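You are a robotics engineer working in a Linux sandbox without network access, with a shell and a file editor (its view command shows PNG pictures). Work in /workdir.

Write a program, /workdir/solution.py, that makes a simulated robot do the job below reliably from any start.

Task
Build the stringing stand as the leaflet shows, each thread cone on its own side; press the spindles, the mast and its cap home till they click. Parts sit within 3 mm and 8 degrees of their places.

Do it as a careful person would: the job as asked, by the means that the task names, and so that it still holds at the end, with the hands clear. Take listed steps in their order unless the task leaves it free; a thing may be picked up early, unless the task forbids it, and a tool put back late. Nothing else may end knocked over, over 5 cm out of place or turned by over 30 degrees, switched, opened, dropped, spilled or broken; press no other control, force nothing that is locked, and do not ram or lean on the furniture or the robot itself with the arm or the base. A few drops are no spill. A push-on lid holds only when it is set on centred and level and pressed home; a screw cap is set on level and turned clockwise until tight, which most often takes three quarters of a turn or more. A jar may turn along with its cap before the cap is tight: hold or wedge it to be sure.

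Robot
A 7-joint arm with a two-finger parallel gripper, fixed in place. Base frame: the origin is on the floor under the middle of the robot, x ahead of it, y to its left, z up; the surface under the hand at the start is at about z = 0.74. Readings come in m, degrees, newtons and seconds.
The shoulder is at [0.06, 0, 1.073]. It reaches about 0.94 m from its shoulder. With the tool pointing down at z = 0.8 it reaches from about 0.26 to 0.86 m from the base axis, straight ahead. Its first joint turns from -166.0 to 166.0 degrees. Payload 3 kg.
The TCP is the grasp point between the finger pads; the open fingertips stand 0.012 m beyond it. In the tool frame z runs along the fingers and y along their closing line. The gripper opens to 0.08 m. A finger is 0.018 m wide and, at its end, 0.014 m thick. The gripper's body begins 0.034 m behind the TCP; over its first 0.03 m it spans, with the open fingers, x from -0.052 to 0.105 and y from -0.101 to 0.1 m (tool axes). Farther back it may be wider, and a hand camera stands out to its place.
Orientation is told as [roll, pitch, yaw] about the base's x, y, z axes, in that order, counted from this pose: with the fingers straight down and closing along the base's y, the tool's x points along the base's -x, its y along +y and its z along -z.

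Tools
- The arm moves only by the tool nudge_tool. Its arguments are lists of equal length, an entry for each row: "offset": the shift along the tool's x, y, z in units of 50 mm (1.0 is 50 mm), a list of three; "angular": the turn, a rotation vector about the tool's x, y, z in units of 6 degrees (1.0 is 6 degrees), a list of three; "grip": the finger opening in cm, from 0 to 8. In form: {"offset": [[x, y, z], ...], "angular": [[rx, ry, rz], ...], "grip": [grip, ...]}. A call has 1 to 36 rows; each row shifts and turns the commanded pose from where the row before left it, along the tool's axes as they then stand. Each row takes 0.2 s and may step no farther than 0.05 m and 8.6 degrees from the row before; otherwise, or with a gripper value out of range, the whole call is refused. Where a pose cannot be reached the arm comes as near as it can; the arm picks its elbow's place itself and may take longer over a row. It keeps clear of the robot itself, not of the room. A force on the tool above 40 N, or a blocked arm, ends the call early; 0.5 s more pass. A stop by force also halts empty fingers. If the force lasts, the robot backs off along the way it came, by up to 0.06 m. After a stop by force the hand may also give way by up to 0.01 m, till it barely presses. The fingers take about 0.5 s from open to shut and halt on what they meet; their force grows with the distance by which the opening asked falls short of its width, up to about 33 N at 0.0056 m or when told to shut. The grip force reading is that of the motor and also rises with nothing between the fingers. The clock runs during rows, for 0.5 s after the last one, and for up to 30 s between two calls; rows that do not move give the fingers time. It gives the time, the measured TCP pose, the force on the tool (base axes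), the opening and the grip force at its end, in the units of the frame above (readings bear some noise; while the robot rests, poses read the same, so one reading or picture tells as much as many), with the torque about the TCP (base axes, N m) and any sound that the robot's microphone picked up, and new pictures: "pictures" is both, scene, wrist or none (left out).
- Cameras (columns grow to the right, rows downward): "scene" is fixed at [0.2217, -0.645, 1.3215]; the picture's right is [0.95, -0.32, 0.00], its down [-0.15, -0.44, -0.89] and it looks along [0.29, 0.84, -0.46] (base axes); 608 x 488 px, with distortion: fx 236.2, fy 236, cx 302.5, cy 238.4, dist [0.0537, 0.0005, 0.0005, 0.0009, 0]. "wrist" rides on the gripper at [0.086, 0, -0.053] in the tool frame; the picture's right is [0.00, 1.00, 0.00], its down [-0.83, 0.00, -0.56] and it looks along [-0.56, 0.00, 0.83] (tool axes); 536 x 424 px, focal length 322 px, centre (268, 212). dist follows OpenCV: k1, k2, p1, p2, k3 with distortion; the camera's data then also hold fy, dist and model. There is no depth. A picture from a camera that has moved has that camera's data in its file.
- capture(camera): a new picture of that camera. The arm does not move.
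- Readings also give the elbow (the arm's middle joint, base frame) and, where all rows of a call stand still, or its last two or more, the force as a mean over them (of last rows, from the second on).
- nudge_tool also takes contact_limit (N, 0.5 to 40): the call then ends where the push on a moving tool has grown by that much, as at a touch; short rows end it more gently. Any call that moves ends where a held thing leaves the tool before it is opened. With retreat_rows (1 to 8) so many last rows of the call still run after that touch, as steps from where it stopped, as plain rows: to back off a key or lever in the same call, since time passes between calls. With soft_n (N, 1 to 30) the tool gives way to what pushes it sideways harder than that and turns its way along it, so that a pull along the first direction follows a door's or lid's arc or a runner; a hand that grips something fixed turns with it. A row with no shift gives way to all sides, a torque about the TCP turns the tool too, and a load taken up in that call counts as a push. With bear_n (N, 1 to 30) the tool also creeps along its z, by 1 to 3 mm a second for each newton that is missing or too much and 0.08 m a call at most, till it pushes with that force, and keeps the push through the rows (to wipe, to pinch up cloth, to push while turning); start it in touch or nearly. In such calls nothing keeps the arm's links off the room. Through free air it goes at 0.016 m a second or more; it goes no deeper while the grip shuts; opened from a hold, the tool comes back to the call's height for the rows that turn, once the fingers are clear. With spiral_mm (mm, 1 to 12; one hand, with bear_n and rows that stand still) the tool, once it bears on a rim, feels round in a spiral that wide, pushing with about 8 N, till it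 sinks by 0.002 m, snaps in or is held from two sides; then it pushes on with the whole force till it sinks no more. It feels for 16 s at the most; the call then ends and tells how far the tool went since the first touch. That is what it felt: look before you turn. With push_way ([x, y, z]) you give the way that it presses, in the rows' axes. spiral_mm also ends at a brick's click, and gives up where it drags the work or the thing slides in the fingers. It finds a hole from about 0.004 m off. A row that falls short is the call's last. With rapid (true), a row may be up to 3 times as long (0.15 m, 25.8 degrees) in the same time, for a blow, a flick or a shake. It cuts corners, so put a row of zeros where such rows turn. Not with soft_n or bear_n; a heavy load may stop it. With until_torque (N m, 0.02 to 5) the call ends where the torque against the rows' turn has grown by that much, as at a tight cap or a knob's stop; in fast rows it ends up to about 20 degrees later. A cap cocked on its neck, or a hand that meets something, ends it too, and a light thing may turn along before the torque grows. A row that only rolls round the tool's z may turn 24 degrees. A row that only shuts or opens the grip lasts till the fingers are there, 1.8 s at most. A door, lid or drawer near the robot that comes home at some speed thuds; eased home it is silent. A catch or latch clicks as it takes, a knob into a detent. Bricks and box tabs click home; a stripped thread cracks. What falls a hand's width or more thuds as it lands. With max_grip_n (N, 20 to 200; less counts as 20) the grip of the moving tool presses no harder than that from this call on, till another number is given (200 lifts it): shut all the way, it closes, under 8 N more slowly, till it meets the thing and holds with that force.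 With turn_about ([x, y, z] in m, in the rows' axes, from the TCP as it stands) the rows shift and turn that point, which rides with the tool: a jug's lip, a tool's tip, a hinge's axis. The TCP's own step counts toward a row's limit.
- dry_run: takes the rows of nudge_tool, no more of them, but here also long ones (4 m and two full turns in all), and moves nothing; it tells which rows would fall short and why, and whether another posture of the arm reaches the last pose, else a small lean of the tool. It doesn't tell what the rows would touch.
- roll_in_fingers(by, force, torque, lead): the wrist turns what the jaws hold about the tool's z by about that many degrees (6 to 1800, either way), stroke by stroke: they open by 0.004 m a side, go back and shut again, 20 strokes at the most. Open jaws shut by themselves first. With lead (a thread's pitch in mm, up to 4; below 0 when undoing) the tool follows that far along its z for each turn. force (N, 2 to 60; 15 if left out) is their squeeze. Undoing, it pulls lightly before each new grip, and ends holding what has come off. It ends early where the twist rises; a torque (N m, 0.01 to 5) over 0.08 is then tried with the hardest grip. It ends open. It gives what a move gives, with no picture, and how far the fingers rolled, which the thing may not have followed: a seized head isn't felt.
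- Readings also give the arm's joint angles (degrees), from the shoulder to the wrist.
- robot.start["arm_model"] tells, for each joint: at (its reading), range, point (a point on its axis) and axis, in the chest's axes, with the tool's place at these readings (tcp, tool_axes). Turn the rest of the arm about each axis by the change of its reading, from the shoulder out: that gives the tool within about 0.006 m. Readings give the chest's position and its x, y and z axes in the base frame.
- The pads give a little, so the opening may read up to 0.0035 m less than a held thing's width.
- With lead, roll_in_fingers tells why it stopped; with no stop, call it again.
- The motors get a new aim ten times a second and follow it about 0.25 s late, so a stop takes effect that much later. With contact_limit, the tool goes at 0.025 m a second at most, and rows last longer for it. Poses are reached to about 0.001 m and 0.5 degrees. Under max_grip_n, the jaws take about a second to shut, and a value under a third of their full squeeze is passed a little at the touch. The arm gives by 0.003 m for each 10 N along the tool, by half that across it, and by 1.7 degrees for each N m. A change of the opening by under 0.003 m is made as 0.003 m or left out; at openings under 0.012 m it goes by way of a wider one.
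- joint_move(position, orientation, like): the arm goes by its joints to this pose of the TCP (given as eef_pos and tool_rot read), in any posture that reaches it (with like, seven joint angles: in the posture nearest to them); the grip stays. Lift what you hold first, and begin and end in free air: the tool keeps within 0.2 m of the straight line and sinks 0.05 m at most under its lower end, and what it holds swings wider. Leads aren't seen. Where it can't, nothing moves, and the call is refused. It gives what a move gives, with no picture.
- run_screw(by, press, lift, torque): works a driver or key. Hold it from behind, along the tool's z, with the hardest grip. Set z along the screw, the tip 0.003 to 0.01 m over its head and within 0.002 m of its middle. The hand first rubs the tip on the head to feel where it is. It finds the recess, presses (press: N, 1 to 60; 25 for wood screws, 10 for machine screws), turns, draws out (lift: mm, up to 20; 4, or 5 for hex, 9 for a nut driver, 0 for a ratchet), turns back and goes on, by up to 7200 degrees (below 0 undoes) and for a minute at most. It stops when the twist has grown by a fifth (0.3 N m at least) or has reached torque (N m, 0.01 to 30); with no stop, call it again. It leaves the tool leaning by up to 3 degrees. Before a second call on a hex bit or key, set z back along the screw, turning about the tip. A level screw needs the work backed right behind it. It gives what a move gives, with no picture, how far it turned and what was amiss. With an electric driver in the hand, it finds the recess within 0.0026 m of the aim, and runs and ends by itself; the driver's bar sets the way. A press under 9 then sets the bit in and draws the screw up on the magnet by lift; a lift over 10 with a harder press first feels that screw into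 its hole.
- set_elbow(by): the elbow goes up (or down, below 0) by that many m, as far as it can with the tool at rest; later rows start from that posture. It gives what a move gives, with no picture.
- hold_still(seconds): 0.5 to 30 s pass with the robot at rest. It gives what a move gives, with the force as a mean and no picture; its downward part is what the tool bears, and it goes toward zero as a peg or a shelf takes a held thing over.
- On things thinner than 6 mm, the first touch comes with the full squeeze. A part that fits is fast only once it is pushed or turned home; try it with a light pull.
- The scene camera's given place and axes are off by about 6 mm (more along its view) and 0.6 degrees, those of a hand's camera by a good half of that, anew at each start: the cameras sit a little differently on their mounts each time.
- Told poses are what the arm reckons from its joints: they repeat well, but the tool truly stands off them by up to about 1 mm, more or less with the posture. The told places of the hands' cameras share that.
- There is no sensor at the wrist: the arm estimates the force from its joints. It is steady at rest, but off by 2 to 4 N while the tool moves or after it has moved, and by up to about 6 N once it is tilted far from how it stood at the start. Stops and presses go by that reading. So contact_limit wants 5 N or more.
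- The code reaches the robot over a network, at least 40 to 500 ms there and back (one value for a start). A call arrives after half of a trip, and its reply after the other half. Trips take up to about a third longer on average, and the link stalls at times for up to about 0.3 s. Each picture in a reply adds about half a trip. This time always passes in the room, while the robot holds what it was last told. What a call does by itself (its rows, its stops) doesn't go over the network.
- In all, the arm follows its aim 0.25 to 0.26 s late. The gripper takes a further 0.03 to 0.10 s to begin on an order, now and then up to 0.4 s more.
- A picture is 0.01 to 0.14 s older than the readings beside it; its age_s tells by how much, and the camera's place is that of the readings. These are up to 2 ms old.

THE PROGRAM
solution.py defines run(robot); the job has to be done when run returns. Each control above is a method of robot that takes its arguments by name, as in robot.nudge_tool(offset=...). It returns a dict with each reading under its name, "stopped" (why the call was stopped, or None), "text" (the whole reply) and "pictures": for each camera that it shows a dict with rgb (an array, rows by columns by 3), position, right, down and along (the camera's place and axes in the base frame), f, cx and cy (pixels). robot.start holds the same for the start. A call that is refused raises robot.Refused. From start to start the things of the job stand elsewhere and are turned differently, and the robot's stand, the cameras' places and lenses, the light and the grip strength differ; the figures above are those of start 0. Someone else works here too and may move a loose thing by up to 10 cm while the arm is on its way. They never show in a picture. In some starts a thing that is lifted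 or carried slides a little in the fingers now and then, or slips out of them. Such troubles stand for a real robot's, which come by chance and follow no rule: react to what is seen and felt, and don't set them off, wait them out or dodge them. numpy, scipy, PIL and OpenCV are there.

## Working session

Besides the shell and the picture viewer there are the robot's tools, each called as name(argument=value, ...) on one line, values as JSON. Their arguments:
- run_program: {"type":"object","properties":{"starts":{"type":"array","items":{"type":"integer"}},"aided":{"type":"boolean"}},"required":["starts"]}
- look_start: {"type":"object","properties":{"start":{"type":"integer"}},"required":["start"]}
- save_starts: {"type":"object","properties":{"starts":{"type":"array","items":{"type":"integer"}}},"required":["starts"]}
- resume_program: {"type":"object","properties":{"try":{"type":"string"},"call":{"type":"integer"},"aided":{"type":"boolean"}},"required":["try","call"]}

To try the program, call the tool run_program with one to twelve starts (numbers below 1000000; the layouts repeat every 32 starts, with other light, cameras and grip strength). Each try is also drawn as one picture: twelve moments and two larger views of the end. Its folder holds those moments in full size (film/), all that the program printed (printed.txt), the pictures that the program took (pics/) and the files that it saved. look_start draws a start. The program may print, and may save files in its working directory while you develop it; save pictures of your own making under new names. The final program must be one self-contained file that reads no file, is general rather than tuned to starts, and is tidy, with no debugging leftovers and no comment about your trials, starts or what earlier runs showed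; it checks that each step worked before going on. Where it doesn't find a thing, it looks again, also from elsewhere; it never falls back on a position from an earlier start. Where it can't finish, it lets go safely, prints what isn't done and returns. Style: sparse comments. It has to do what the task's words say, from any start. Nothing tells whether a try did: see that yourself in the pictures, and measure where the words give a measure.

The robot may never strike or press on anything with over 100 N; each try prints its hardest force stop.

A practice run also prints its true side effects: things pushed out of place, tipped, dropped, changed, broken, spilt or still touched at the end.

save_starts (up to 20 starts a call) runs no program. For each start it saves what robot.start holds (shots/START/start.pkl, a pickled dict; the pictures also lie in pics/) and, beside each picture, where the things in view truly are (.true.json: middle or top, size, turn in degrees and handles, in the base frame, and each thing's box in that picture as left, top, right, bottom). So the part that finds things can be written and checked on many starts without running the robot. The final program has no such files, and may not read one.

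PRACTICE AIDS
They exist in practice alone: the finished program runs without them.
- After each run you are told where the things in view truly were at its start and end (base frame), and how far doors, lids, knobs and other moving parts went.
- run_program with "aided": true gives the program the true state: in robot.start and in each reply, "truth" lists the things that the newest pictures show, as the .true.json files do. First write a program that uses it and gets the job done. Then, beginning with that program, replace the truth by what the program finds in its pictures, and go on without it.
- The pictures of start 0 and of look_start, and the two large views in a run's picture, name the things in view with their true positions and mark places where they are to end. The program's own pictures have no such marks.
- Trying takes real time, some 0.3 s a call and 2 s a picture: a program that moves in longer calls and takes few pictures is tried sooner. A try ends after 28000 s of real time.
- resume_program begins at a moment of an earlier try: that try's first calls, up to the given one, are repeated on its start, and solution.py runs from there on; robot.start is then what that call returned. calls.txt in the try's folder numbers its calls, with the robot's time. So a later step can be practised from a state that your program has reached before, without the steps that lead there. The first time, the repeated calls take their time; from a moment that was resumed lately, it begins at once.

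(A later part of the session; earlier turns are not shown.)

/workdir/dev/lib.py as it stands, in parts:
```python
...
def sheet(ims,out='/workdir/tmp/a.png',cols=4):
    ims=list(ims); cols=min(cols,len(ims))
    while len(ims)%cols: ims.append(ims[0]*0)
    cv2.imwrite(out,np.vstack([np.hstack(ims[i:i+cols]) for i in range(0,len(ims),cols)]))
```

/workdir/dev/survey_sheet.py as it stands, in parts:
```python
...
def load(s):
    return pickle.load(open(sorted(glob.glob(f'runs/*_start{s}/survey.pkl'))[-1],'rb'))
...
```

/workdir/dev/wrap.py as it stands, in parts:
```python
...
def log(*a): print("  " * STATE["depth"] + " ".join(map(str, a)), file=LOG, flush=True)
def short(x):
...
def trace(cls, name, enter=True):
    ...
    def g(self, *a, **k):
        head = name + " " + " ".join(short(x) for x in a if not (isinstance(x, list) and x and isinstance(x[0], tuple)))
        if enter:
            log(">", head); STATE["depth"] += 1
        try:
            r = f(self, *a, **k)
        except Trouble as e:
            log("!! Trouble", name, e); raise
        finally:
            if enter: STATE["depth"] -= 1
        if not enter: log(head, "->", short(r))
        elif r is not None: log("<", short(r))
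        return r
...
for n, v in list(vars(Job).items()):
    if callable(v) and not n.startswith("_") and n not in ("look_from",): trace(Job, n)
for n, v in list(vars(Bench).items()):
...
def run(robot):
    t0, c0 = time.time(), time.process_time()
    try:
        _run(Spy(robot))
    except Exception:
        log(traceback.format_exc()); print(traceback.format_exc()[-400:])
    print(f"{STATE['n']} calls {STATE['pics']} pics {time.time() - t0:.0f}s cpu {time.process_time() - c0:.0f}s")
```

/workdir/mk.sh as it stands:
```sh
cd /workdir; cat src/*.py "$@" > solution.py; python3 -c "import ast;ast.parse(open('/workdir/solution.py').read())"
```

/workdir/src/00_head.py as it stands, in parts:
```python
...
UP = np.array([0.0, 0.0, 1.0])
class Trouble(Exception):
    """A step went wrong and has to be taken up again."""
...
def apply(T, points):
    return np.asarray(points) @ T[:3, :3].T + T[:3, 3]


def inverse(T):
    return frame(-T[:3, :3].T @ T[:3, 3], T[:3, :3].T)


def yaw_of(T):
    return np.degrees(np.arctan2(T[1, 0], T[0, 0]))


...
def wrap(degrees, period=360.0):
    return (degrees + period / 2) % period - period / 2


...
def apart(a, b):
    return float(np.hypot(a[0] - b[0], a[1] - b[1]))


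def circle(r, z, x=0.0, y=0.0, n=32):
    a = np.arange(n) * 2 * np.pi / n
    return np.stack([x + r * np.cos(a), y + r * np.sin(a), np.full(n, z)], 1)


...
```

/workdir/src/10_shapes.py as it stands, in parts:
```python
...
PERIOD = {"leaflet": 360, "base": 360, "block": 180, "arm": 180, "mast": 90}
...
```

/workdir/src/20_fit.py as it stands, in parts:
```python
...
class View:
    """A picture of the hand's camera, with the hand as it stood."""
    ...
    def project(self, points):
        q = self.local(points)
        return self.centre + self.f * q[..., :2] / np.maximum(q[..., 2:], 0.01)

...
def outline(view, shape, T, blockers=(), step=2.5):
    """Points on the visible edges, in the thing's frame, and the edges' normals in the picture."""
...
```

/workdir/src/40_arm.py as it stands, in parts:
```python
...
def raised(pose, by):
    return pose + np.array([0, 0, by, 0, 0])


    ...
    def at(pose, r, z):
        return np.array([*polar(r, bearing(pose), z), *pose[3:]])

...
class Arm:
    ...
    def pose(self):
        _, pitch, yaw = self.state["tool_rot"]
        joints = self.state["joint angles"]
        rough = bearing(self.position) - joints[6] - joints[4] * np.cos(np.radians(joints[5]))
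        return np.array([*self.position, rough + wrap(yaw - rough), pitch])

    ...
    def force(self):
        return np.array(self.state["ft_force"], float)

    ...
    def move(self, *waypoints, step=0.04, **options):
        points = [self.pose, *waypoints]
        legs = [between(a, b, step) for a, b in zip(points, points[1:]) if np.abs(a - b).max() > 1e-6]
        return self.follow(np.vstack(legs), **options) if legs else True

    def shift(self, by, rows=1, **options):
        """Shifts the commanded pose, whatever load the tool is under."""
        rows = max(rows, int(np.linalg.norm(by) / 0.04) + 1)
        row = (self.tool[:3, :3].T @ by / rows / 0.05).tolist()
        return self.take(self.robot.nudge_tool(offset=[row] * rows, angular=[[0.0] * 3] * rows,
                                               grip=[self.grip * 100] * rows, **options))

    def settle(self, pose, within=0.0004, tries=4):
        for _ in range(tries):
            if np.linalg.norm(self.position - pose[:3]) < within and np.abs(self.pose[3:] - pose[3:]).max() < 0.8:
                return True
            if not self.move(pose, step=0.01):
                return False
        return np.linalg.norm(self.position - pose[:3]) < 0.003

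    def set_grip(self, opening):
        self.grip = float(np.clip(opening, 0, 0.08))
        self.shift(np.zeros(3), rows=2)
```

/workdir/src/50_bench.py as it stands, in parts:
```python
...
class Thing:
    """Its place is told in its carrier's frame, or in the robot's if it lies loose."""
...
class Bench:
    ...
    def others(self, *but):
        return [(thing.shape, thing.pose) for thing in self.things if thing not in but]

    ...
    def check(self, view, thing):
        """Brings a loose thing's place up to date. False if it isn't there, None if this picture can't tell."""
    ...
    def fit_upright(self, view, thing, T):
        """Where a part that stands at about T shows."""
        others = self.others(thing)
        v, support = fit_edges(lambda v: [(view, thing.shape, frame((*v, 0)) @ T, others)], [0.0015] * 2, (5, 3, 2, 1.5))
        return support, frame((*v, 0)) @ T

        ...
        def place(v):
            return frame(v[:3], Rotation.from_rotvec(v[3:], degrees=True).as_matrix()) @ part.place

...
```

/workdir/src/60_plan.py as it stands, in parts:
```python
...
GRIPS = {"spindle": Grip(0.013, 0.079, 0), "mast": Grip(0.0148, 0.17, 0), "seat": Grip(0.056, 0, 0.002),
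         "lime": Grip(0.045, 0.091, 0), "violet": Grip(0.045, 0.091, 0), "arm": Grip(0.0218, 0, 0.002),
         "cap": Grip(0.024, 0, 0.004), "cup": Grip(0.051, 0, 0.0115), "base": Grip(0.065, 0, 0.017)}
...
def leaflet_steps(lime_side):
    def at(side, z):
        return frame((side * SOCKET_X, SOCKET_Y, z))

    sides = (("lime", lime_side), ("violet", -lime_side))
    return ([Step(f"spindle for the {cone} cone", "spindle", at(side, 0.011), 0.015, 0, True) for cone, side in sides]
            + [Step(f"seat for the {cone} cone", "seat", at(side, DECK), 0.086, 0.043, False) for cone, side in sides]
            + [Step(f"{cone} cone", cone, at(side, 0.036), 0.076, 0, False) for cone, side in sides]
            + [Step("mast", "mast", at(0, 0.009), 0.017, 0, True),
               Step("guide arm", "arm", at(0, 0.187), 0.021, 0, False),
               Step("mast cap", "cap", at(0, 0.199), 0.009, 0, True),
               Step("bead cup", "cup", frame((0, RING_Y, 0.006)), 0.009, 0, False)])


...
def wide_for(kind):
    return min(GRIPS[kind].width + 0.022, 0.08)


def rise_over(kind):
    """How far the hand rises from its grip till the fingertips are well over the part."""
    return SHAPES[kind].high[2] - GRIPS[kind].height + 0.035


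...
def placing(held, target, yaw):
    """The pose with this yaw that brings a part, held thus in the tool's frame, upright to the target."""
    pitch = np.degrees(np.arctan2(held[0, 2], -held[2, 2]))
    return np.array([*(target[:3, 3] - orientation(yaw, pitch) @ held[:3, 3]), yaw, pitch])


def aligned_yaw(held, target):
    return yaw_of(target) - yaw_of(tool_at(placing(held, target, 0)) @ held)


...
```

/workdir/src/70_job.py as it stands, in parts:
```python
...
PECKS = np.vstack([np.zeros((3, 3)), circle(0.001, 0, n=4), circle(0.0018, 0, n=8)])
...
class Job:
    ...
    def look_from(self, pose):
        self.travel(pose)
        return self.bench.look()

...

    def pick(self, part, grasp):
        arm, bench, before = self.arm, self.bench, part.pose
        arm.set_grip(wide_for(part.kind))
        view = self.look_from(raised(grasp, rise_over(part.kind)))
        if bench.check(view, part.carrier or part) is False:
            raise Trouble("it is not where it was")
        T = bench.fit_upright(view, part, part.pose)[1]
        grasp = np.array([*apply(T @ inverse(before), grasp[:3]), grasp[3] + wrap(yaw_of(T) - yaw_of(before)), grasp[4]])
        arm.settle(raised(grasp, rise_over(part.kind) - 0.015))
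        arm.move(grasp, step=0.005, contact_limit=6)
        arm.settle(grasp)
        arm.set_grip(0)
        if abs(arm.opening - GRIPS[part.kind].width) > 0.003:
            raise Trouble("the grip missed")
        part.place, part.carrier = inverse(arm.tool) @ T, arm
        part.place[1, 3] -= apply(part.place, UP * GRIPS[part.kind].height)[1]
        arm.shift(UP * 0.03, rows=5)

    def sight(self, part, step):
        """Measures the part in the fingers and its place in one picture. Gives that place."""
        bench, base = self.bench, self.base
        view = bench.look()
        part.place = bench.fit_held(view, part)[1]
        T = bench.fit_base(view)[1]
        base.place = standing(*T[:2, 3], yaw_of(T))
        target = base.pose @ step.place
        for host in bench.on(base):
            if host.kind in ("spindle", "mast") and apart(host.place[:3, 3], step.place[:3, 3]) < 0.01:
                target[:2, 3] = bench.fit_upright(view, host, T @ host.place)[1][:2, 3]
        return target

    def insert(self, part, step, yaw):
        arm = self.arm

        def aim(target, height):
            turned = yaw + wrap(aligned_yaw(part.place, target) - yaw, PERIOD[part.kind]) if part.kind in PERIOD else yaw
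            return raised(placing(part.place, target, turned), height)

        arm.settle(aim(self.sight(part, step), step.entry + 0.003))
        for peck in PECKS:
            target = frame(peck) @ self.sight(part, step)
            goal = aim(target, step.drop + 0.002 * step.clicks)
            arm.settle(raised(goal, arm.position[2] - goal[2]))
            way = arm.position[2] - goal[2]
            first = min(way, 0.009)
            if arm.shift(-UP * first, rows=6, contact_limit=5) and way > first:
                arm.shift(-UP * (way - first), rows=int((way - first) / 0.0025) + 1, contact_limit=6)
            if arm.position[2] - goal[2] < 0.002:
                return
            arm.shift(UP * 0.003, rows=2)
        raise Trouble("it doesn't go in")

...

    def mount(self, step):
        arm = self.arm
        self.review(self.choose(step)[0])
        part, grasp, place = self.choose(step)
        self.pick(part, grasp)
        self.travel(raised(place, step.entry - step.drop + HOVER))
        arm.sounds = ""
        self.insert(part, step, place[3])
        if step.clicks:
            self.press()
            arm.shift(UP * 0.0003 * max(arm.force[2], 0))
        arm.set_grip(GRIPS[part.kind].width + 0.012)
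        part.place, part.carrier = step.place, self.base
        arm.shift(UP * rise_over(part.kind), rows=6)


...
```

```bash
cd /workdir; python3 - <<'E'
p='src/70_job.py'; s=open(p).read()
a=s.index("    def pick("); b=s.index("    def sight(")
s=s[:a]+'''    def pick(self, part, grasp):
        arm, bench, before = self.arm, self.bench, part.pose
        arm.grip = wide_for(part.kind)
        view = self.look_from(raised(grasp, rise_over(part.kind)))
        if bench.check(view, part.carrier or part) is False:
            raise Trouble("it is not where it was")
        T = bench.fit_upright(view, part, part.pose)[1]
        grasp = np.array([*apply(T @ inverse(before), grasp[:3]), grasp[3] + wrap(yaw_of(T) - yaw_of(before)), grasp[4]])
        arm.move(raised(grasp, rise_over(part.kind) - 0.015), raised(grasp, 0.002), step=0.005, contact_limit=6)
        arm.shift(grasp[:3] - arm.position)
        arm.set_grip(0)
        if abs(arm.opening - GRIPS[part.kind].width) > 0.003:
            raise Trouble("the grip missed")
        part.place, part.carrier = inverse(arm.tool) @ T, arm
        part.place[1, 3] -= apply(part.place, UP * GRIPS[part.kind].height)[1]
        arm.shift(UP * 0.03, rows=4)

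'''+s[b:]
a=s.index("    def insert("); b=s.index("    def mount(")
s=s[:a]+'''    def steer(self, part, spot, pace=1.0, **options):
        """Shifts the held part's foot to a spot, by that many metres a row at most."""
        way = spot - part.pose[:3, 3]
        return self.arm.shift(way, rows=int(np.linalg.norm(way) / pace) + 1, **options)

    def insert(self, part, step, yaw):
        arm = self.arm
        target = self.sight(part, step)
        if part.kind in PERIOD:
            yaw += wrap(aligned_yaw(part.place, target) - yaw, PERIOD[part.kind])
        arm.move(raised(placing(part.place, target, yaw), step.entry + 0.01), step=0.01)
        self.steer(part, target[:3, 3] + UP * (step.entry + 0.005))
        for peck in PECKS:
            spot = self.sight(part, step)[:3, 3] + peck
            height = part.pose[2, 3] - spot[2]
            for _ in range(3):
                if apart(part.pose[:3, 3], spot) > 0.0004:
                    height -= 0.001
                    self.steer(part, spot + UP * height)
            last = step.drop + 0.0015 * step.clicks
            if self.steer(part, spot + UP * max(height - 0.009, last), 0.0015, contact_limit=5) and height - 0.009 > last:
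                self.steer(part, spot + UP * last, 0.003, contact_limit=6)
            if part.pose[2, 3] - spot[2] < last + 0.003:
                return
            arm.shift(UP * 0.005, rows=2)
        raise Trouble("it doesn't go in")

    def press(self):
        arm = self.arm
        for _ in range(10):
            if "snap" in arm.sounds or arm.force[2] > 33:
                break
            arm.shift(-UP * 0.003, rows=2)
        if "snap" not in arm.sounds:
            raise Trouble("it didn't click")

'''+s[b:]
s=s.replace("UP * 0.0003 * max","UP * 0.0004 * max")
open(p,'w').write(s)
p='src/60_plan.py'; s=open(p).read()
s=s.replace("at(side, 0.036), 0.076","at(side, 0.037), 0.075")
open(p,'w').write(s)
p='src/40_arm.py'; s=open(p).read()
a=s.index("    def settle("); b=s.index("    def set_grip(")
s=s[:a]+s[b:]
open(p,'w').write(s)
p='dev/wrap.py'; s=open(p).read()
s=s.replace('n not in ("look_from",)','n not in ("look_from", "steer")')
s=s.replace('''        if not enter: log(head, "->", short(r))''','''        if name == "check" and r is None: pass
        elif not enter: log(head, "->", short(r))''')
s=s.replace("log(traceback.format_exc()); print(traceback.format_exc()[-400:])","log(traceback.format_exc()); print(traceback.format_exc().splitlines()[-1])")
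open(p,'w').write(s)
E
sh mk.sh dev/wrap.py
```

```text
(no output)
```

run_program(starts=[1,2,3,4])

```text
start 1: the program ran to its end; ended at 199 s after 126 calls; force stops 0; side effects: ss spindle1 is still touched; picture: runs/017_start1/film.png
truly, at the start (base frame, m): stringing stand base middle [0.413, 0.42, 0.753], turned 87.0 degrees; cone seat middle [0.512, 0.608, 0.751], turned 144.0 degrees; lime thread cone middle [0.467, 0.799, 0.798], turned -106.0 degrees; cone seat middle [0.233, 0.618, 0.751], turned -130.0 degrees; violet thread cone middle [0.36, 0.67, 0.798], turned -1.0 degrees; thread guide arm middle [0.513, 0.185, 0.746], turned -79.0 degrees; small bead cup middle [0.076, 0.707, 0.753], turned 139.0 degrees; cone spindle middle [0.678, 0.361, 0.803], turned -48.0 degrees; cone spindle middle [0.714, 0.321, 0.803], turned -48.0 degrees; square mast middle [0.751, 0.28, 0.85], turned -48.0 degrees; mast cap middle [0.584, 0.489, 0.75], turned -127.0 degrees; spindle block middle [0.714, 0.321, 0.754], turned -48.0 degrees
truly, at the end (base frame, m): stringing stand base middle [0.413, 0.42, 0.753], turned 87.0 degrees; cone seat middle [0.512, 0.608, 0.751], turned 144.0 degrees; lime thread cone middle [0.467, 0.799, 0.798], turned -106.0 degrees; cone seat middle [0.233, 0.618, 0.751], turned -130.0 degrees; violet thread cone middle [0.36, 0.67, 0.798], turned -1.0 degrees; thread guide arm middle [0.513, 0.185, 0.746], turned -79.0 degrees; small bead cup middle [0.076, 0.707, 0.753], turned 139.0 degrees; cone spindle middle [0.389, 0.351, 0.802], turned -73.0 degrees; cone spindle middle [0.402, 0.502, 0.819], turned -61.0 degrees; mast cap middle [0.584, 0.489, 0.75], turned -127.0 degrees; stringing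 stand leaflet middle [0.708, 0.641, 0.873], turned -40.0 degrees
<run_path>.Trouble: it doesn't go in
126 calls 29 pics 218s cpu 39s

start 2: the program ran to its end; ended at 371 s after 213 calls; force stops 0; side effects: none; picture: runs/017_start2/film.png
truly, at the start (base frame, m): stringing stand base middle [0.631, -0.009, 0.753], turned -92.0 degrees; cone seat middle [0.659, 0.476, 0.751], turned -166.0 degrees; lime thread cone middle [0.763, 0.261, 0.798], turned 159.0 degrees; cone seat middle [0.781, 0.09, 0.751], turned 177.0 degrees; violet thread cone middle [0.471, -0.049, 0.798], turned -13.0 degrees; thread guide arm middle [0.442, -0.296, 0.746], turned 154.0 degrees; small bead cup middle [0.63, 0.298, 0.753], turned 137.0 degrees; cone spindle middle [0.679, -0.213, 0.803], turned -99.0 degrees; cone spindle middle [0.671, -0.267, 0.803], turned -99.0 degrees; square mast middle [0.663, -0.322, 0.85], turned -99.0 degrees; mast cap middle [0.525, 0.184, 0.75], turned -110.0 degrees
truly, at the end (base frame, m): stringing stand base middle [0.631, -0.009, 0.753], turned -92.0 degrees; lime thread cone middle [0.653, 0.061, 0.835], turned 78.0 degrees; violet thread cone middle [0.647, -0.08, 0.835], turned 16.0 degrees; thread guide arm middle [0.651, -0.009, 0.932], turned -92.0 degrees; small bead cup middle [0.63, 0.298, 0.753], turned 137.0 degrees; square mast middle [0.651, -0.01, 0.849], turned -92.0 degrees; mast cap middle [0.651, -0.01, 0.948], turned -84.0 degrees; stringing stand leaflet middle [0.958, 0.034, 0.873], turned -85.0 degrees
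<run_path>.Trouble: it is not where it was
213 calls 48 pics 371s cpu 62s

start 3: the program ran to its end; ended at 437 s after 218 calls; force stops 0; side effects: none; picture: runs/017_start3/film.png
truly, at the start (base frame, m): stringing stand base middle [0.554, 0.399, 0.753], turned -42.0 degrees; cone seat middle [0.294, 0.455, 0.751], turned 134.0 degrees; lime thread cone middle [0.499, 0.662, 0.798], turned 48.0 degrees; cone seat middle [0.398, 0.326, 0.751], turned 26.0 degrees; violet thread cone middle [0.407, 0.529, 0.798], turned -50.0 degrees; thread guide arm middle [0.49, 0.18, 0.746], turned -104.0 degrees; small bead cup middle [0.447, 0.741, 0.753], turned -14.0 degrees; cone spindle middle [0.716, 0.316, 0.803], turned -35.0 degrees; cone spindle middle [0.761, 0.284, 0.803], turned -35.0 degrees; square mast middle [0.805, 0.253, 0.85], turned -35.0 degrees; mast cap middle [0.348, 0.401, 0.75], turned 92.0 degrees
truly, at the end (base frame, m): stringing stand base middle [0.554, 0.399, 0.753], turned -42.0 degrees; cone seat middle [0.62, 0.366, 0.777], turned 18.0 degrees; lime thread cone middle [0.516, 0.461, 0.835], turned -78.0 degrees; violet thread cone middle [0.619, 0.366, 0.835], turned -118.0 degrees; thread guide arm middle [0.567, 0.414, 0.932], turned -42.0 degrees; small bead cup middle [0.447, 0.741, 0.753], turned -14.0 degrees; square mast middle [0.567, 0.413, 0.849], turned -132.0 degrees; mast cap middle [0.567, 0.413, 0.948], turned 167.0 degrees; stringing stand leaflet middle [0.778, 0.633, 0.873], turned -43.0 degrees
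<run_path>.Trouble: it is not where it was
218 calls 50 pics 417s cpu 67s

start 4: the program ran to its end; ended at 477 s after 226 calls; force stops 0; side effects: none; picture: runs/017_start4/film.png
truly, at the start (base frame, m): stringing stand base middle [0.605, 0.004, 0.753], turned -85.0 degrees; cone seat middle [0.517, 0.176, 0.751], turned -15.0 degrees; lime thread cone middle [0.701, 0.188, 0.798], turned 26.0 degrees; cone seat middle [0.768, 0.438, 0.751], turned -54.0 degrees; violet thread cone middle [0.483, 0.32, 0.798], turned 99.0 degrees; thread guide arm middle [0.476, -0.014, 0.746], turned 107.0 degrees; small bead cup middle [0.534, 0.438, 0.753], turned 44.0 degrees; cone spindle middle [0.581, -0.222, 0.803], turned -107.0 degrees; cone spindle middle [0.565, -0.275, 0.803], turned -107.0 degrees; square mast middle [0.548, -0.327, 0.85], turned -107.0 degrees; mast cap middle [0.679, -0.272, 0.75], turned -156.0 degrees
truly, at the end (base frame, m): stringing stand base middle [0.605, 0.004, 0.753], turned -85.0 degrees; lime thread cone middle [0.618, 0.075, 0.835], turned 17.0 degrees; violet thread cone middle [0.632, -0.064, 0.835], turned 24.0 degrees; thread guide arm middle [0.624, 0.006, 0.932], turned -84.0 degrees; small bead cup middle [0.534, 0.438, 0.753], turned 44.0 degrees; square mast middle [0.625, 0.006, 0.849], turned -84.0 degrees; mast cap middle [0.625, 0.006, 0.948], turned -71.0 degrees
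<run_path>.Trouble: it is not where it was
226 calls 52 pics 436s cpu 60s
```

```bash
cd /workdir; grep -n "mount spindle for the violet" runs/017_start1/log.txt; awk '/mount spindle for the violet/{f=1} f' runs/017_start1/log.txt | cut -c1-170 | grep -v "check view" | head -70
```

```text
78:> mount spindle for the violet cone
> mount spindle for the violet cone
  > choose spindle for the violet cone
  < (spindle[0.7152 0.3191 0.7530 y-47.7 t0.0] (0.7152 0.3191 0.8320 y86.0 p15.0) (0.3980 0.4902 0.8300 y73.4 p15.0))
  > review spindle[0.7152 0.3191 0.7530 y-47.7 t0.0]
    > travel (0.6534 0.2890 1.1300 y26.0 p15.0)
      #36 t94.2 x11 [0.6547, 0.2897, 1.1301] [0.0, 15.5, 25.9] F[-0.7, -1.2, 0.1] w0.0252 j5=3.3 
  > choose spindle for the violet cone
  < (spindle[0.7150 0.3188 0.7530 y-47.4 t0.0] (0.7150 0.3188 0.8320 y85.9 p15.0) (0.3977 0.4885 0.8300 y73.3 p15.0))
  > pick spindle[0.7150 0.3188 0.7530 y-47.4 t0.0] (0.7150 0.3188 0.8320 y85.9 p15.0)
    > travel (0.7150 0.3188 0.8892 y85.9 p15.0)
      #38 t98.7 x9 [0.7169, 0.319, 0.889] [-0.3, 14.7, 85.8] F[-1.2, 0.8, -0.7] w0.0352 j5=-12.0 
    fit_upright view39 spindle[0.7149 0.3191 0.7530 y-47.6 t0.0] [0.7149 0.3191 0.7530 y-47.6 t0.0] -> (0.5839 [0.7149 0.3190 0.7530 y-47.6 t0.0])
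    #40 t102.7 x13 [0.7151, 0.3191, 0.8343] [0.3, 15.2, 85.9] F[-0.9, 0.3, 1.1] w0.0352 j5=-12.3 
    #41 t103.7 x1 [0.714, 0.3191, 0.832] [0.3, 15.2, 85.9] F[-1.6, 0.2, -0.5] w0.0352 j5=-12.4 
    #42 t105.0 x2 [0.7143, 0.3188, 0.8319] [0.3, 15.2, 85.9] F[-1.4, 0.0, -0.8] w0.0122 j5=-12.4 
    #43 t106.6 x4 [0.7143, 0.3186, 0.8618] [0.3, 15.2, 85.9] F[-1.0, 0.9, -1.4] w0.0119 j5=-12.3 
  > travel (0.3977 0.4885 0.8750 y73.3 p15.0)
    #44 t110.7 x16 [0.3974, 0.489, 0.8742] [-0.3, 14.9, 73.5] F[-1.6, -0.7, 0.1] w0.0119 j5=-8.5 
  > insert spindle[0.3984 0.4895 0.7953 y-59.9 t0.7] spindle for the violet cone 73.35
    > sight spindle[0.3984 0.4895 0.7953 y-59.9 t0.7] spindle for the violet cone
      fit_held view45 spindle[0.3984 0.4895 0.7953 y-59.9 t0.7] -> (0.5376 [-0.0187 -0.0007 0.0768 y-47.3 t166.4])
      fit_base view45 -> (0.593 [0.4142 0.4185 0.7400 y86.9 t0.0])
    < [0.3981 0.4895 0.7510 y86.9 t0.0]
    #46 t112.5 x3 [0.3976, 0.4886, 0.8552] [0.2, 13.3, 73.2] F[-1.8, -1.8, 0.8] w0.0119 j5=-8.0 
    #47 t113.5 x1 [0.3972, 0.4899, 0.8495] [0.2, 13.5, 73.2] F[-1.0, -0.1, 1.0] w0.0119 j5=-8.1 
    > sight spindle[0.3976 0.4900 0.7705 y-60.3 t0.1] spindle for the violet cone
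      fit_held view48 spindle[0.3976 0.4900 0.7705 y-60.3 t0.1] -> (0.5575 [-0.0173 -0.0013 0.0772 y-47.2 t167.2])
      fit_base view48 -> (0.5449 [0.4144 0.4185 0.7398 y86.9 t0.0])
    < [0.3983 0.4895 0.7510 y86.9 t0.0]
    #49 t115.7 x1 [0.3978, 0.4906, 0.8483] [0.2, 13.7, 73.1] F[-1.7, -1.4, 0.5] w0.0119 j5=-8.2 
    #50 t116.7 x1 [0.3973, 0.4916, 0.8482] [0.1, 13.6, 73.1] F[-0.7, -2.3, 0.0] w0.0119 j5=-8.3 
    #51 t117.7 x1 [0.3979, 0.4922, 0.8477] [0.2, 13.6, 73.2] F[-1.3, -3.4, 3.0] w0.0119 j5=-8.2 
    #52 t119.2 x7 [0.3981, 0.4927, 0.8478] [0.2, 13.5, 73.2] F[-1.4, -2.0, 1.6] w0.0119 j5=-8.2 stopped in row 4: the force on the tool changed by as much as was asked; t
    #53 t120.5 x2 [0.3975, 0.4921, 0.8525] [0.3, 13.4, 73.2] F[-0.4, -0.3, -1.5] w0.0119 j5=-8.1 
    > sight spindle[0.3981 0.4908 0.7734 y-60.4 t0.7] spindle for the violet cone
      fit_held view54 spindle[0.3981 0.4908 0.7734 y-60.4 t0.7] -> (0.5937 [-0.0146 -0.0011 0.0778 y-47.0 t169.0])
      fit_base view54 -> (0.5387 [0.4140 0.4186 0.7402 y86.8 t0.0])
    < [0.3979 0.4896 0.7510 y86.8 t0.0]
    #55 t121.9 x1 [0.398, 0.4929, 0.851] [0.3, 13.5, 73.1] F[-0.8, -0.9, -0.6] w0.0119 j5=-8.1 
    #56 t122.9 x1 [0.3986, 0.4939, 0.8511] [0.3, 13.7, 73.2] F[-1.7, -2.4, -0.4] w0.0119 j5=-8.2 
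    #57 t124.6 x7 [0.3985, 0.494, 0.8478] [0.3, 13.4, 73.2] F[-1.6, -0.5, 1.4] w0.0119 j5=-8.2 stopped in row 5: the force on the tool changed by as much as was asked; th
    #58 t126.5 x2 [0.3983, 0.4932, 0.8517] [0.3, 13.2, 73.2] F[-1.6, 1.3, -0.7] w0.0119 j5=-8.1 
    > sight spindle[0.3980 0.4896 0.7726 y-60.4 t2.2] spindle for the violet cone
      fit_held view59 spindle[0.3980 0.4896 0.7726 y-60.4 t2.2] -> (0.5956 [-0.0135 -0.0010 0.0781 y-46.9 t169.8])
      fit_base view59 -> (0.5414 [0.4142 0.4187 0.7399 y86.8 t0.0])
    < [0.3982 0.4897 0.7510 y86.8 t0.0]
    #60 t128.0 x1 [0.3991, 0.4943, 0.8504] [0.3, 13.8, 73.1] F[-2.0, -1.1, 0.2] w0.0119 j5=-8.2 
    #61 t129.1 x1 [0.3993, 0.4953, 0.8504] [0.2, 13.7, 73.1] F[-2.0, -2.4, 1.2] w0.0119 j5=-8.3 
    #62 t130.8 x7 [0.3995, 0.4958, 0.8483] [0.4, 13.2, 73.1] F[-1.4, -0.7, 1.5] w0.0119 j5=-8.1 stopped in row 4: the force on the tool changed by as much as was asked; t
    #63 t131.9 x2 [0.3993, 0.4956, 0.8531] [0.3, 13.7, 73.1] F[-1.4, 0.4, -0.3] w0.0119 j5=-8.2 
    > sight spindle[0.3983 0.4903 0.7740 y-60.4 t3.5] spindle for the violet cone
      fit_held view64 spindle[0.3983 0.4903 0.7740 y-60.4 t3.5] -> (0.6027 [-0.0117 -0.0009 0.0786 y-46.8 t171.0])
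      fit_base view64 -> (0.5487 [0.4142 0.4184 0.7398 y86.9 t0.0])
    < [0.3981 0.4894 0.7510 y86.9 t0.0]
    #65 t133.4 x1 [0.4005, 0.4962, 0.8518] [0.5, 13.9, 73.2] F[-2.4, -0.7, 0.8] w0.0119 j5=-8.1 
    #66 t134.4 x1 [0.4012, 0.4968, 0.8519] [0.6, 13.9, 73.2] F[-4.3, -1.6, 0.0] w0.0119 j5=-8.0 
    #67 t135.9 x7 [0.4011, 0.4971, 0.85] [0.4, 13.7, 73.1] F[-3.4, -0.7, 1.1] w0.0119 j5=-8.2 stopped in row 4: the force on the tool changed by as much as was asked; the
    #68 t137.0 x2 [0.401, 0.497, 0.8545] [0.3, 13.7, 73.1] F[-1.9, 1.1, 0.1] w0.0119 j5=-8.2 
    > sight spindle[0.3994 0.4899 0.7754 y-60.4 t4.7] spindle for the violet cone
      fit_held view69 spindle[0.3994 0.4899 0.7754 y-60.4 t4.7] -> (0.5916 [-0.0085 -0.0004 0.0794 y-46.7 t173.6])
      fit_base view69 -> (0.5579 [0.4143 0.4185 0.7399 y86.9 t0.0])
    < [0.3981 0.4894 0.7510 y86.9 t0.0]
    #70 t138.4 x1 [0.4017, 0.4994, 0.8539] [0.3, 13.9, 73.1] F[-1.9, -1.8, 1.1] w0.0119 j5=-8.3 
    #71 t139.4 x1 [0.4013, 0.5013, 0.8528] [0.2, 13.9, 73.1] F[-0.5, -2.2, 0.7] w0.0119 j5=-8.4 
    #72 t140.4 x1 [0.4014, 0.5014, 0.8528] [0.2, 13.9, 73.1] F[-0.9, -2.3, 4.5] w0.0119 j5=-8.3 
    #73 t141.8 x7 [0.4016, 0.5018, 0.8526] [0.3, 13.7, 73.1] F[-1.2, -1.5, 0.5] w0.0119 j5=-8.3 stopped in row 3: the force on the tool changed by as much as was asked; t
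    #74 t143.0 x2 [0.4011, 0.5011, 0.8577] [0.3, 13.7, 73.1] F[-0.4, -0.2, -1.5] w0.0119 j5=-8.2 
    > sight spindle[0.3980 0.4910 0.7785 y-60.3 t7.3] spindle for the violet cone
      fit_held view75 spindle[0.3980 0.4910 0.7785 y-60.3 t7.3] -> (0.5973 [-0.0055 -0.0008 0.0801 y-46.6 t176.0])
      fit_base view75 -> (0.5576 [0.4144 0.4188 0.7395 y86.8 t0.0])
```

```bash
cd /workdir; awk '/mount mast$/{f=1} /mount mast *$/{f=1} f' runs/017_start2/log.txt | cut -c1-170 | grep -v "check view.*True" | grep -v "^ *File\|^ *\^\|^ *~" | head -150
```

```text
> mount mast
  > choose mast
  < (mast[0.6643 -0.3200 0.7510 y-98.3 t0.0] (0.6643 -0.3200 0.9210 y-8.3 p15.0) (0.6523 -0.0089 0.9190 y-1.7 p15.0))
  > review mast[0.6643 -0.3200 0.7510 y-98.3 t0.0]
    > travel (0.6113 -0.2919 1.1300 y-27.9 p15.0)
      #145 t269.2 x10 [0.6109, -0.2915, 1.1302] [0.0, 14.9, -28.2] F[-1.5, -0.8, -1.6] w0.0569 j5=20.9 
  > choose mast
  < (mast[0.6629 -0.3209 0.7510 y-98.3 t0.0] (0.6629 -0.3209 0.9210 y-8.3 p15.0) (0.6490 -0.0079 0.9190 y-1.9 p15.0))
  > pick mast[0.6629 -0.3209 0.7510 y-98.3 t0.0] (0.6629 -0.3209 0.9210 y-8.3 p15.0)
    > travel (0.6629 -0.3209 0.9850 y-8.3 p15.0)
      #147 t271.5 x5 [0.6627, -0.3212, 0.9844] [0.1, 15.2, -8.1] F[-0.7, 1.2, 1.9] w0.0369 j5=23.4 
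    fit_upright view148 mast[0.6646 -0.3213 0.7510 y-98.3 t0.0] [0.6646 -0.3213 0.7510 y-98.3 t0.0] -> (0.4753 [0.6667 -0.3217 0.7510 y-98.3 t0.0])
    #149 t275.4 x15 [0.667, -0.3217, 0.9237] [0.0, 14.8, -8.2] F[-1.5, 0.7, -0.6] w0.0369 j5=26.4 
    #150 t276.2 x1 [0.6665, -0.3226, 0.9208] [0.0, 14.8, -8.2] F[-1.2, 0.7, -0.1] w0.0369 j5=26.5 
    #151 t277.4 x2 [0.667, -0.3219, 0.9207] [0.0, 14.8, -8.2] F[-1.1, 0.3, 0.1] w0.0147 j5=26.5 
    #152 t278.8 x4 [0.6666, -0.3223, 0.9508] [0.0, 14.8, -8.2] F[-2.6, 0.3, -1.3] w0.0147 j5=25.2 
  > travel (0.6490 -0.0079 0.9660 y-1.9 p15.0)
    #153 t283.0 x17 [0.6499, -0.0074, 0.9652] [-0.1, 15.1, -1.7] F[-2.0, 0.0, -1.2] w0.0147 j5=18.6 
  > insert mast[0.6487 -0.0077 0.7955 y-91.7 t0.3] mast -1.879
    > sight mast[0.6487 -0.0077 0.7955 y-91.7 t0.3] mast
      fit_held view154 mast[0.6487 -0.0077 0.7955 y-91.7 t0.3] -> (0.5399 [-0.0423 0.0000 0.1649 y-90.0 t165.6])
      fit_base view154 -> (0.6203 [0.6327 -0.0089 0.7414 y-91.8 t0.0])
    < [0.6526 -0.0095 0.7490 y-91.8 t0.0]
    #155 t284.7 x3 [0.6521, -0.0092, 0.9467] [-0.2, 14.6, -2.3] F[-1.1, 0.4, -1.2] w0.0147 j5=19.7 
    #156 t285.5 x1 [0.6532, -0.0086, 0.9405] [-0.2, 14.7, -2.3] F[-1.7, 0.7, 0.9] w0.0147 j5=20.1 
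    > sight mast[0.6523 -0.0091 0.7703 y-92.3 t0.3] mast
      fit_held view157 mast[0.6523 -0.0091 0.7703 y-92.3 t0.3] -> (0.5323 [-0.0430 -0.0004 0.1647 y-90.1 t165.5])
      fit_base view157 -> (0.5776 [0.6330 -0.0091 0.7413 y-91.9 t0.0])
    < [0.6529 -0.0098 0.7490 y-91.9 t0.0]
    #158 t288.0 x7 [0.6532, -0.0092, 0.9322] [-0.2, 14.4, -2.3] F[-0.7, 0.8, -0.6] w0.0147 j5=20.5 
    #159 t289.4 x4 [0.6526, -0.0091, 0.9213] [-0.3, 14.5, -2.2] F[-0.7, 0.3, -0.3] w0.0147 j5=21.8 
  > press 
    #160 t290.4 x2 [0.6529, -0.0087, 0.92] [-0.3, 14.6, -2.3] F[-0.6, 0.5, 3.4] w0.0147 j5=21.9 
    #161 t291.4 x2 [0.6534, -0.0089, 0.9198] [-0.2, 14.8, -2.3] F[-2.4, 0.7, 11.5] w0.0147 j5=22.0 
    #162 t292.5 x2 [0.6548, -0.0096, 0.9186] [-0.2, 14.6, -2.3] F[0.9, -0.9, 13.1] w0.0147 j5=22.1  heard: snap
  #163 t293.3 x1 [0.6548, -0.0096, 0.9186] [-0.1, 14.6, -2.3] F[3.6, -1.1, 2.5] w0.0147 j5=22.1 
  #164 t294.7 x2 [0.6549, -0.0096, 0.9186] [-0.1, 14.6, -2.2] F[-1.7, 0.6, 0.0] w0.0267 j5=22.1 
  #165 t296.5 x6 [0.652, -0.0092, 0.9809] [-0.2, 14.6, -2.2] F[-3.7, 0.2, 0.9] w0.0267 j5=17.9 
> mount guide arm
  > choose guide arm
  < (arm[0.4418 -0.2963 0.7400 y154.8 t0.0] (0.4418 -0.2963 0.7560 y-25.2 p15.0) (0.6529 -0.0098 0.9430 y88.1 p15.0))
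  > review arm[0.4418 -0.2963 0.7400 y154.8 t0.0]
    > travel (0.3944 -0.2595 1.1300 y-37.8 p15.0)
      #166 t299.9 x11 [0.3945, -0.2604, 1.1288] [0.2, 15.1, -37.8] F[-0.4, 0.7, 0.3] w0.0267 j5=-16.4 
  > choose guide arm
  < (arm[0.4429 -0.2947 0.7400 y154.8 t0.0] (0.4429 -0.2947 0.7560 y-25.2 p15.0) (0.6521 -0.0112 0.9430 y87.9 p15.0))
  > pick arm[0.4429 -0.2947 0.7400 y154.8 t0.0] (0.4429 -0.2947 0.7560 y-25.2 p15.0)
    > travel (0.4429 -0.2947 0.8028 y-25.2 p15.0)
      #168 t303.1 x10 [0.4431, -0.2942, 0.8025] [0.0, 14.9, -25.0] F[-1.3, -0.5, 1.0] w0.0437 j5=32.2 
    fit_upright view169 arm[0.4423 -0.2955 0.7400 y154.7 t0.0] [0.4423 -0.2955 0.7400 y154.7 t0.0] -> (0.3813 [0.4424 -0.2955 0.7400 y154.7 t0.0])
    #170 t306.1 x11 [0.4421, -0.2954, 0.7584] [0.0, 14.9, -25.5] F[-1.7, -0.6, 2.7] w0.0437 j5=36.9 
    #171 t306.9 x1 [0.4421, -0.2957, 0.7561] [0.0, 14.8, -25.5] F[-1.5, -1.0, 2.9] w0.0437 j5=37.0 
    #172 t308.1 x2 [0.4421, -0.2957, 0.7561] [0.0, 14.8, -25.5] F[-1.6, -0.9, 2.9] w0.0216 j5=37.1 
    #173 t309.5 x4 [0.4428, -0.2955, 0.7864] [0.0, 15.2, -25.4] F[-2.2, 0.3, -1.0] w0.0216 j5=34.2 
  > travel (0.6521 -0.0112 0.9940 y87.9 p15.0)
    #174 t314.9 x23 [0.6517, -0.0106, 0.9939] [-0.2, 14.9, 87.8] F[-1.2, 0.4, 0.0] w0.0216 j5=-6.7 
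  > insert arm[0.6518 -0.0105 0.9778 y-91.9 t0.2] guide arm 87.92
    > sight arm[0.6518 -0.0105 0.9778 y-91.9 t0.2] guide arm
      fit_held view175 arm[0.6518 -0.0105 0.9778 y-91.9 t0.2] -> (0.3053 [-0.0040 -0.0007 0.0147 y-0.2 t166.5])
      fit_base view175 -> (0.5975 [0.6308 -0.0083 0.7410 y-92.1 t0.0])
      fit_upright view175 mast[0.6508 -0.0090 0.7490 y-92.1 t0.0] [0.6508 -0.0090 0.7500 y-92.1 t0.0] -> (0 [0.6508 -0.0090 0.7500 y-92.1 t0.0])
    < [0.6508 -0.0090 0.9270 y-92.1 t0.0]
    #176 t316.6 x3 [0.6496, -0.0099, 0.9736] [-0.1, 13.8, 87.8] F[-0.3, 1.4, -0.6] w0.0216 j5=-4.9 
    #177 t317.4 x1 [0.6498, -0.0099, 0.9683] [0.0, 13.9, 87.8] F[-0.9, 1.4, 0.8] w0.0216 j5=-4.6 
    > sight arm[0.6505 -0.0095 0.9531 y-92.0 t0.4] guide arm
      fit_held view178 arm[0.6505 -0.0095 0.9531 y-92.0 t0.4] -> (0.3149 [-0.0042 -0.0014 0.0146 y-0.3 t166.2])
      fit_base view178 -> (0.5737 [0.6323 -0.0081 0.7414 y-91.6 t0.0])
      fit_upright view178 mast[0.6523 -0.0087 0.7490 y-91.6 t0.0] [0.6523 -0.0087 0.7504 y-91.6 t0.0] -> (0 [0.6523 -0.0087 0.7504 y-91.6 t0.0])
    < [0.6523 -0.0087 0.9270 y-91.6 t0.0]
    #179 t318.7 x1 [0.6513, -0.0089, 0.9671] [0.0, 13.9, 87.8] F[-1.0, 0.5, 0.3] w0.0216 j5=-4.4 
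    #180 t319.5 x1 [0.6513, -0.009, 0.9659] [0.0, 13.9, 87.8] F[-1.1, 0.2, 0.4] w0.0216 j5=-4.3 
    #181 t320.3 x1 [0.6508, -0.0088, 0.9658] [-0.1, 13.9, 87.8] F[-0.4, -0.3, 0.1] w0.0216 j5=-4.4 
    #182 t322.3 x7 [0.6507, -0.0091, 0.9559] [0.0, 13.9, 87.8] F[-1.6, -0.6, 0.3] w0.0216 j5=-3.9 
    #183 t323.9 x5 [0.6505, -0.0091, 0.9425] [0.0, 13.9, 87.8] F[-0.2, -1.4, 0.1] w0.0216 j5=-3.3 
  #184 t325.1 x2 [0.6506, -0.0092, 0.9425] [0.0, 13.9, 87.8] F[-0.2, -1.3, 0.5] w0.0335 j5=-3.3 
  #185 t326.9 x6 [0.6503, -0.0093, 0.9891] [0.0, 13.8, 87.8] F[-0.8, -1.3, 1.3] w0.0335 j5=-6.0 
> mount mast cap
  > choose mast cap
  < (cap[0.5250 0.1861 0.7400 y-0.0 t0.0] (0.5250 0.1861 0.7585 y57.8 p20.0) (0.6523 -0.0087 0.9575 y83.2 p20.0))
  > review cap[0.5250 0.1861 0.7400 y-0.0 t0.0]
    > travel (0.4693 0.1638 1.1300 y21.8 p15.0)
      #186 t330.5 x10 [0.4695, 0.1633, 1.1304] [0.0, 15.0, 21.5] F[-1.3, 1.0, -1.5] w0.0335 j5=-5.1 
  > choose mast cap
  < (cap[0.5244 0.1848 0.7400 y-0.0 t0.0] (0.5244 0.1848 0.7585 y57.7 p20.0) (0.6521 -0.0081 0.9575 y83.2 p20.0))
  > pick cap[0.5244 0.1848 0.7400 y-0.0 t0.0] (0.5244 0.1848 0.7585 y57.7 p20.0)
    > travel (0.5244 0.1848 0.8122 y57.7 p20.0)
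      #188 t334.8 x10 [0.5248, 0.1859, 0.8125] [-0.1, 19.9, 58.0] F[-1.3, 0.9, 0.5] w0.0456 j5=1.3 
    fit_upright view189 cap[0.5267 0.1868 0.7400 y-0.0 t0.0] [0.5267 0.1868 0.7400 y-0.0 t0.0] -> (0.6011 [0.5267 0.1868 0.7400 y-0.0 t0.0])
    #190 t338.2 x13 [0.5262, 0.1869, 0.7607] [0.2, 20.0, 57.8] F[-1.4, -0.8, 0.2] w0.0456 j5=4.0 
    #191 t339.0 x1 [0.5273, 0.1865, 0.7586] [0.2, 20.0, 57.8] F[-1.5, -0.3, -0.4] w0.0456 j5=4.0 
    #192 t340.2 x2 [0.5273, 0.1866, 0.7587] [0.2, 20.0, 57.8] F[-1.5, -0.4, -0.4] w0.023 j5=4.0 
    #193 t341.6 x4 [0.527, 0.1858, 0.7888] [0.2, 20.0, 57.8] F[-1.9, 0.1, -0.3] w0.023 j5=3.5 
  > travel (0.6521 -0.0081 0.9965 y83.2 p20.0)
    #194 t344.9 x12 [0.652, -0.0073, 0.9965] [-0.1, 19.8, 82.9] F[-2.4, -1.1, -0.3] w0.023 j5=-11.1 
  > insert cap[0.6520 -0.0074 0.9778 y25.2 t0.3] mast cap 83.22
    > sight cap[0.6520 -0.0074 0.9778 y25.2 t0.3] mast cap
      fit_held view195 cap[0.6520 -0.0074 0.9778 y25.2 t0.3] -> (0.5059 [-0.0065 -0.0009 0.0177 y-120.8 t160.9])
      fit_base view195 -> (0.5077 [0.6317 -0.0080 0.7403 y-91.8 t0.0])
      fit_upright view195 mast[0.6517 -0.0087 0.7490 y-91.8 t0.0] [0.6517 -0.0087 0.7493 y-91.8 t0.0] -> (0.2969 [0.6522 -0.0082 0.7493 y-91.8 t0.0])
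    < [0.6522 -0.0082 0.9390 y-91.8 t0.0]
    #196 t346.6 x3 [0.6513, -0.0087, 0.9771] [-0.1, 19.4, 83.3] F[-1.9, -1.0, 0.2] w0.023 j5=-10.3 
    #197 t347.4 x1 [0.6514, -0.0086, 0.972] [-0.1, 19.4, 83.3] F[-1.7, -0.1, 0.7] w0.023 j5=-10.1 
    > sight cap[0.6524 -0.0084 0.9531 y25.6 t0.4] mast cap
      fit_held view198 cap[0.6524 -0.0084 0.9531 y25.6 t0.4] -> (0.488 [-0.0065 -0.0009 0.0179 y-121.0 t161.4])
      fit_base view198 -> (0.4445 [0.6315 -0.0069 0.7383 y-91.3 t0.0])
      fit_upright view198 mast[0.6514 -0.0073 0.7490 y-91.3 t0.0] [0.6514 -0.0073 0.7473 y-91.3 t0.0] -> (0 [0.6514 -0.0073 0.7473 y-91.3 t0.0])
    < [0.6514 -0.0073 0.9390 y-91.3 t0.0]
    #199 t348.7 x1 [0.6501, -0.0071, 0.971] [-0.1, 19.4, 83.4] F[-1.7, -0.5, -0.2] w0.023 j5=-10.2 
    #200 t349.5 x1 [0.6501, -0.0072, 0.9696] [-0.1, 19.4, 83.3] F[-2.0, -0.3, 0.2] w0.023 j5=-10.2 
    #201 t350.3 x1 [0.6507, -0.0074, 0.9685] [-0.1, 19.4, 83.3] F[-1.6, -0.5, 0.4] w0.023 j5=-10.1 
    #202 t352.1 x6 [0.6509, -0.0069, 0.9604] [-0.1, 19.4, 83.3] F[-2.2, 0.0, 1.0] w0.023 j5=-9.7 
    #203 t352.9 x1 [0.6508, -0.0071, 0.9604] [-0.1, 19.3, 83.4] F[-1.1, 1.8, 1.1] w0.023 j5=-9.7 
  > press 
    #204 t353.9 x2 [0.6508, -0.0071, 0.9581] [-0.2, 19.3, 83.4] F[-1.0, 2.7, 3.3] w0.023 j5=-9.6 
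    #205 t354.9 x2 [0.651, -0.0071, 0.9579] [-0.3, 19.3, 83.3] F[-2.3, 2.2, 9.0] w0.023 j5=-9.6 
    #206 t355.9 x2 [0.6514, -0.0065, 0.9566] [0.0, 19.4, 83.4] F[-2.7, 1.7, 12.9] w0.023 j5=-9.5  heard: snap
  #207 t356.7 x1 [0.6513, -0.0065, 0.9566] [-0.1, 19.3, 83.4] F[-0.9, 2.6, 2.8] w0.023 j5=-9.6 
  #208 t357.9 x2 [0.6503, -0.0079, 0.9564] [-0.1, 19.3, 83.4] F[-2.1, 0.6, 1.1] w0.036 j5=-9.7 
  #209 t359.7 x6 [0.6502, -0.0077, 1.0098] [-0.2, 19.3, 83.5] F[-1.0, 0.4, -0.3] w0.036 j5=-12.0 
> mount bead cup
  > choose bead cup
  < (cup[0.6272 0.2995 0.7400 y0.0 t0.0] (0.6272 0.2995 0.7655 y99.8 p-15.0) (0.5965 -0.0061 0.7715 y-0.6 p-15.0))
  > review cup[0.6272 0.2995 0.7400 y0.0 t0.0]
    > travel (0.5741 0.2715 1.1300 y27.8 p15.0)
      #210 t364.1 x9 [0.5751, 0.2707, 1.1307] [0.1, 15.2, 27.6] F[-1.4, -0.2, 0.1] w0.036 j5=7.1 
  > choose bead cup
  < (cup[0.6283 0.2998 0.7400 y0.0 t0.0] (0.6283 0.2998 0.7655 y99.8 p-15.0) (0.5974 -0.0073 0.7715 y-0.8 p-15.0))
  > pick cup[0.6283 0.2998 0.7400 y0.0 t0.0] (0.6283 0.2998 0.7655 y99.8 p-15.0)
    > travel (0.6283 0.2998 0.8265 y99.8 p-15.0)
      #212 t370.9 x17 [0.6288, 0.3006, 0.8257] [0.1, -14.9, 99.7] F[-1.4, 0.1, 1.7] w0.0731 j5=33.7 
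    check view213 cup[0.6283 0.2998 0.7400 y0.0 t0.0] -> False
    !! Trouble pick it is not where it was
  !! Trouble mount it is not where it was
Traceback (most recent call last):
<run_path>.Trouble: it is not where it was
```

```bash
cd /workdir; cat >> dev/lib.py <<'E'
class FakeArm:
    pass
def logged(run,n):
    """The view and the bench as they were at call n of a run."""
    d=pickle.load(open(glob.glob(f'/workdir/runs/{run}*/v{n}.pkl')[0] if '/' not in run else f'{run}/v{n}.pkl','rb'))
    R=d['told'][:3,:3]
    v=View(dict(rgb=d['rgb'],right=R[:,0],down=R[:,1],along=R[:,2],position=d['told'][:3,3],f=d['f'],cx=d['centre'][0]+.5,cy=d['centre'][1]+.5),d['tool'],d['opening'],d['mount'])
    a=FakeArm(); a.frame=a.tool=d['tool']; a.opening=d['opening']
    b=Bench(a); b.mount=d['mount']; b.table=d['table']
    b.things=[Thing(k,T) for k,T,c in d['things']]
    for t,(k,T,c) in zip(b.things,d['things']): t.carrier=None if c==-1 else a if c==-2 else b.things[c]
    return v,b
def overlay(v,items,k=2,flip=True):
    im=cv2.resize((255*(v.rgb[:,:,::-1]/255)**.7).astype(np.uint8),None,fx=k,fy=k,interpolation=cv2.INTER_CUBIC)
    for shape,T in items:
        P,n=outline(v,shape,T,items,step=4)
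        for q in (v.project(apply(T,P))+.5)*k-.5: cv2.circle(im,(int(q[0]*16),int(q[1]*16)),14,(0,0,255),-1,cv2.LINE_AA,4)
    return np.ascontiguousarray(im[::-1,::-1]) if flip else im
E
cat > dev/ov.py <<'E'
exec(open('/workdir/dev/lib.py').read())
ims=[]
for a in sys.argv[1:]:
    run,n=a.split(':'); v,b=logged(run,n); ims.append(overlay(v,b.others(),2 if len(sys.argv)<6 else 1))
sheet(ims,cols=2 if len(ims)<5 else 3)
E
grep -h "cup.*False" runs/017_start[234]/log.txt; python3 dev/ov.py 017_start2:213 017_start3:218 017_start1:45 017_start1:48
```

```text
    check view213 cup[0.6283 0.2998 0.7400 y0.0 t0.0] -> False
    check view76 cup[0.4470 0.7374 0.7400 y-0.0 t0.0] -> False
    check view218 cup[0.4475 0.7421 0.7400 y0.0 t0.0] -> False
    check view226 cup[0.5330 0.4350 0.7400 y-0.0 t0.0] -> False
```

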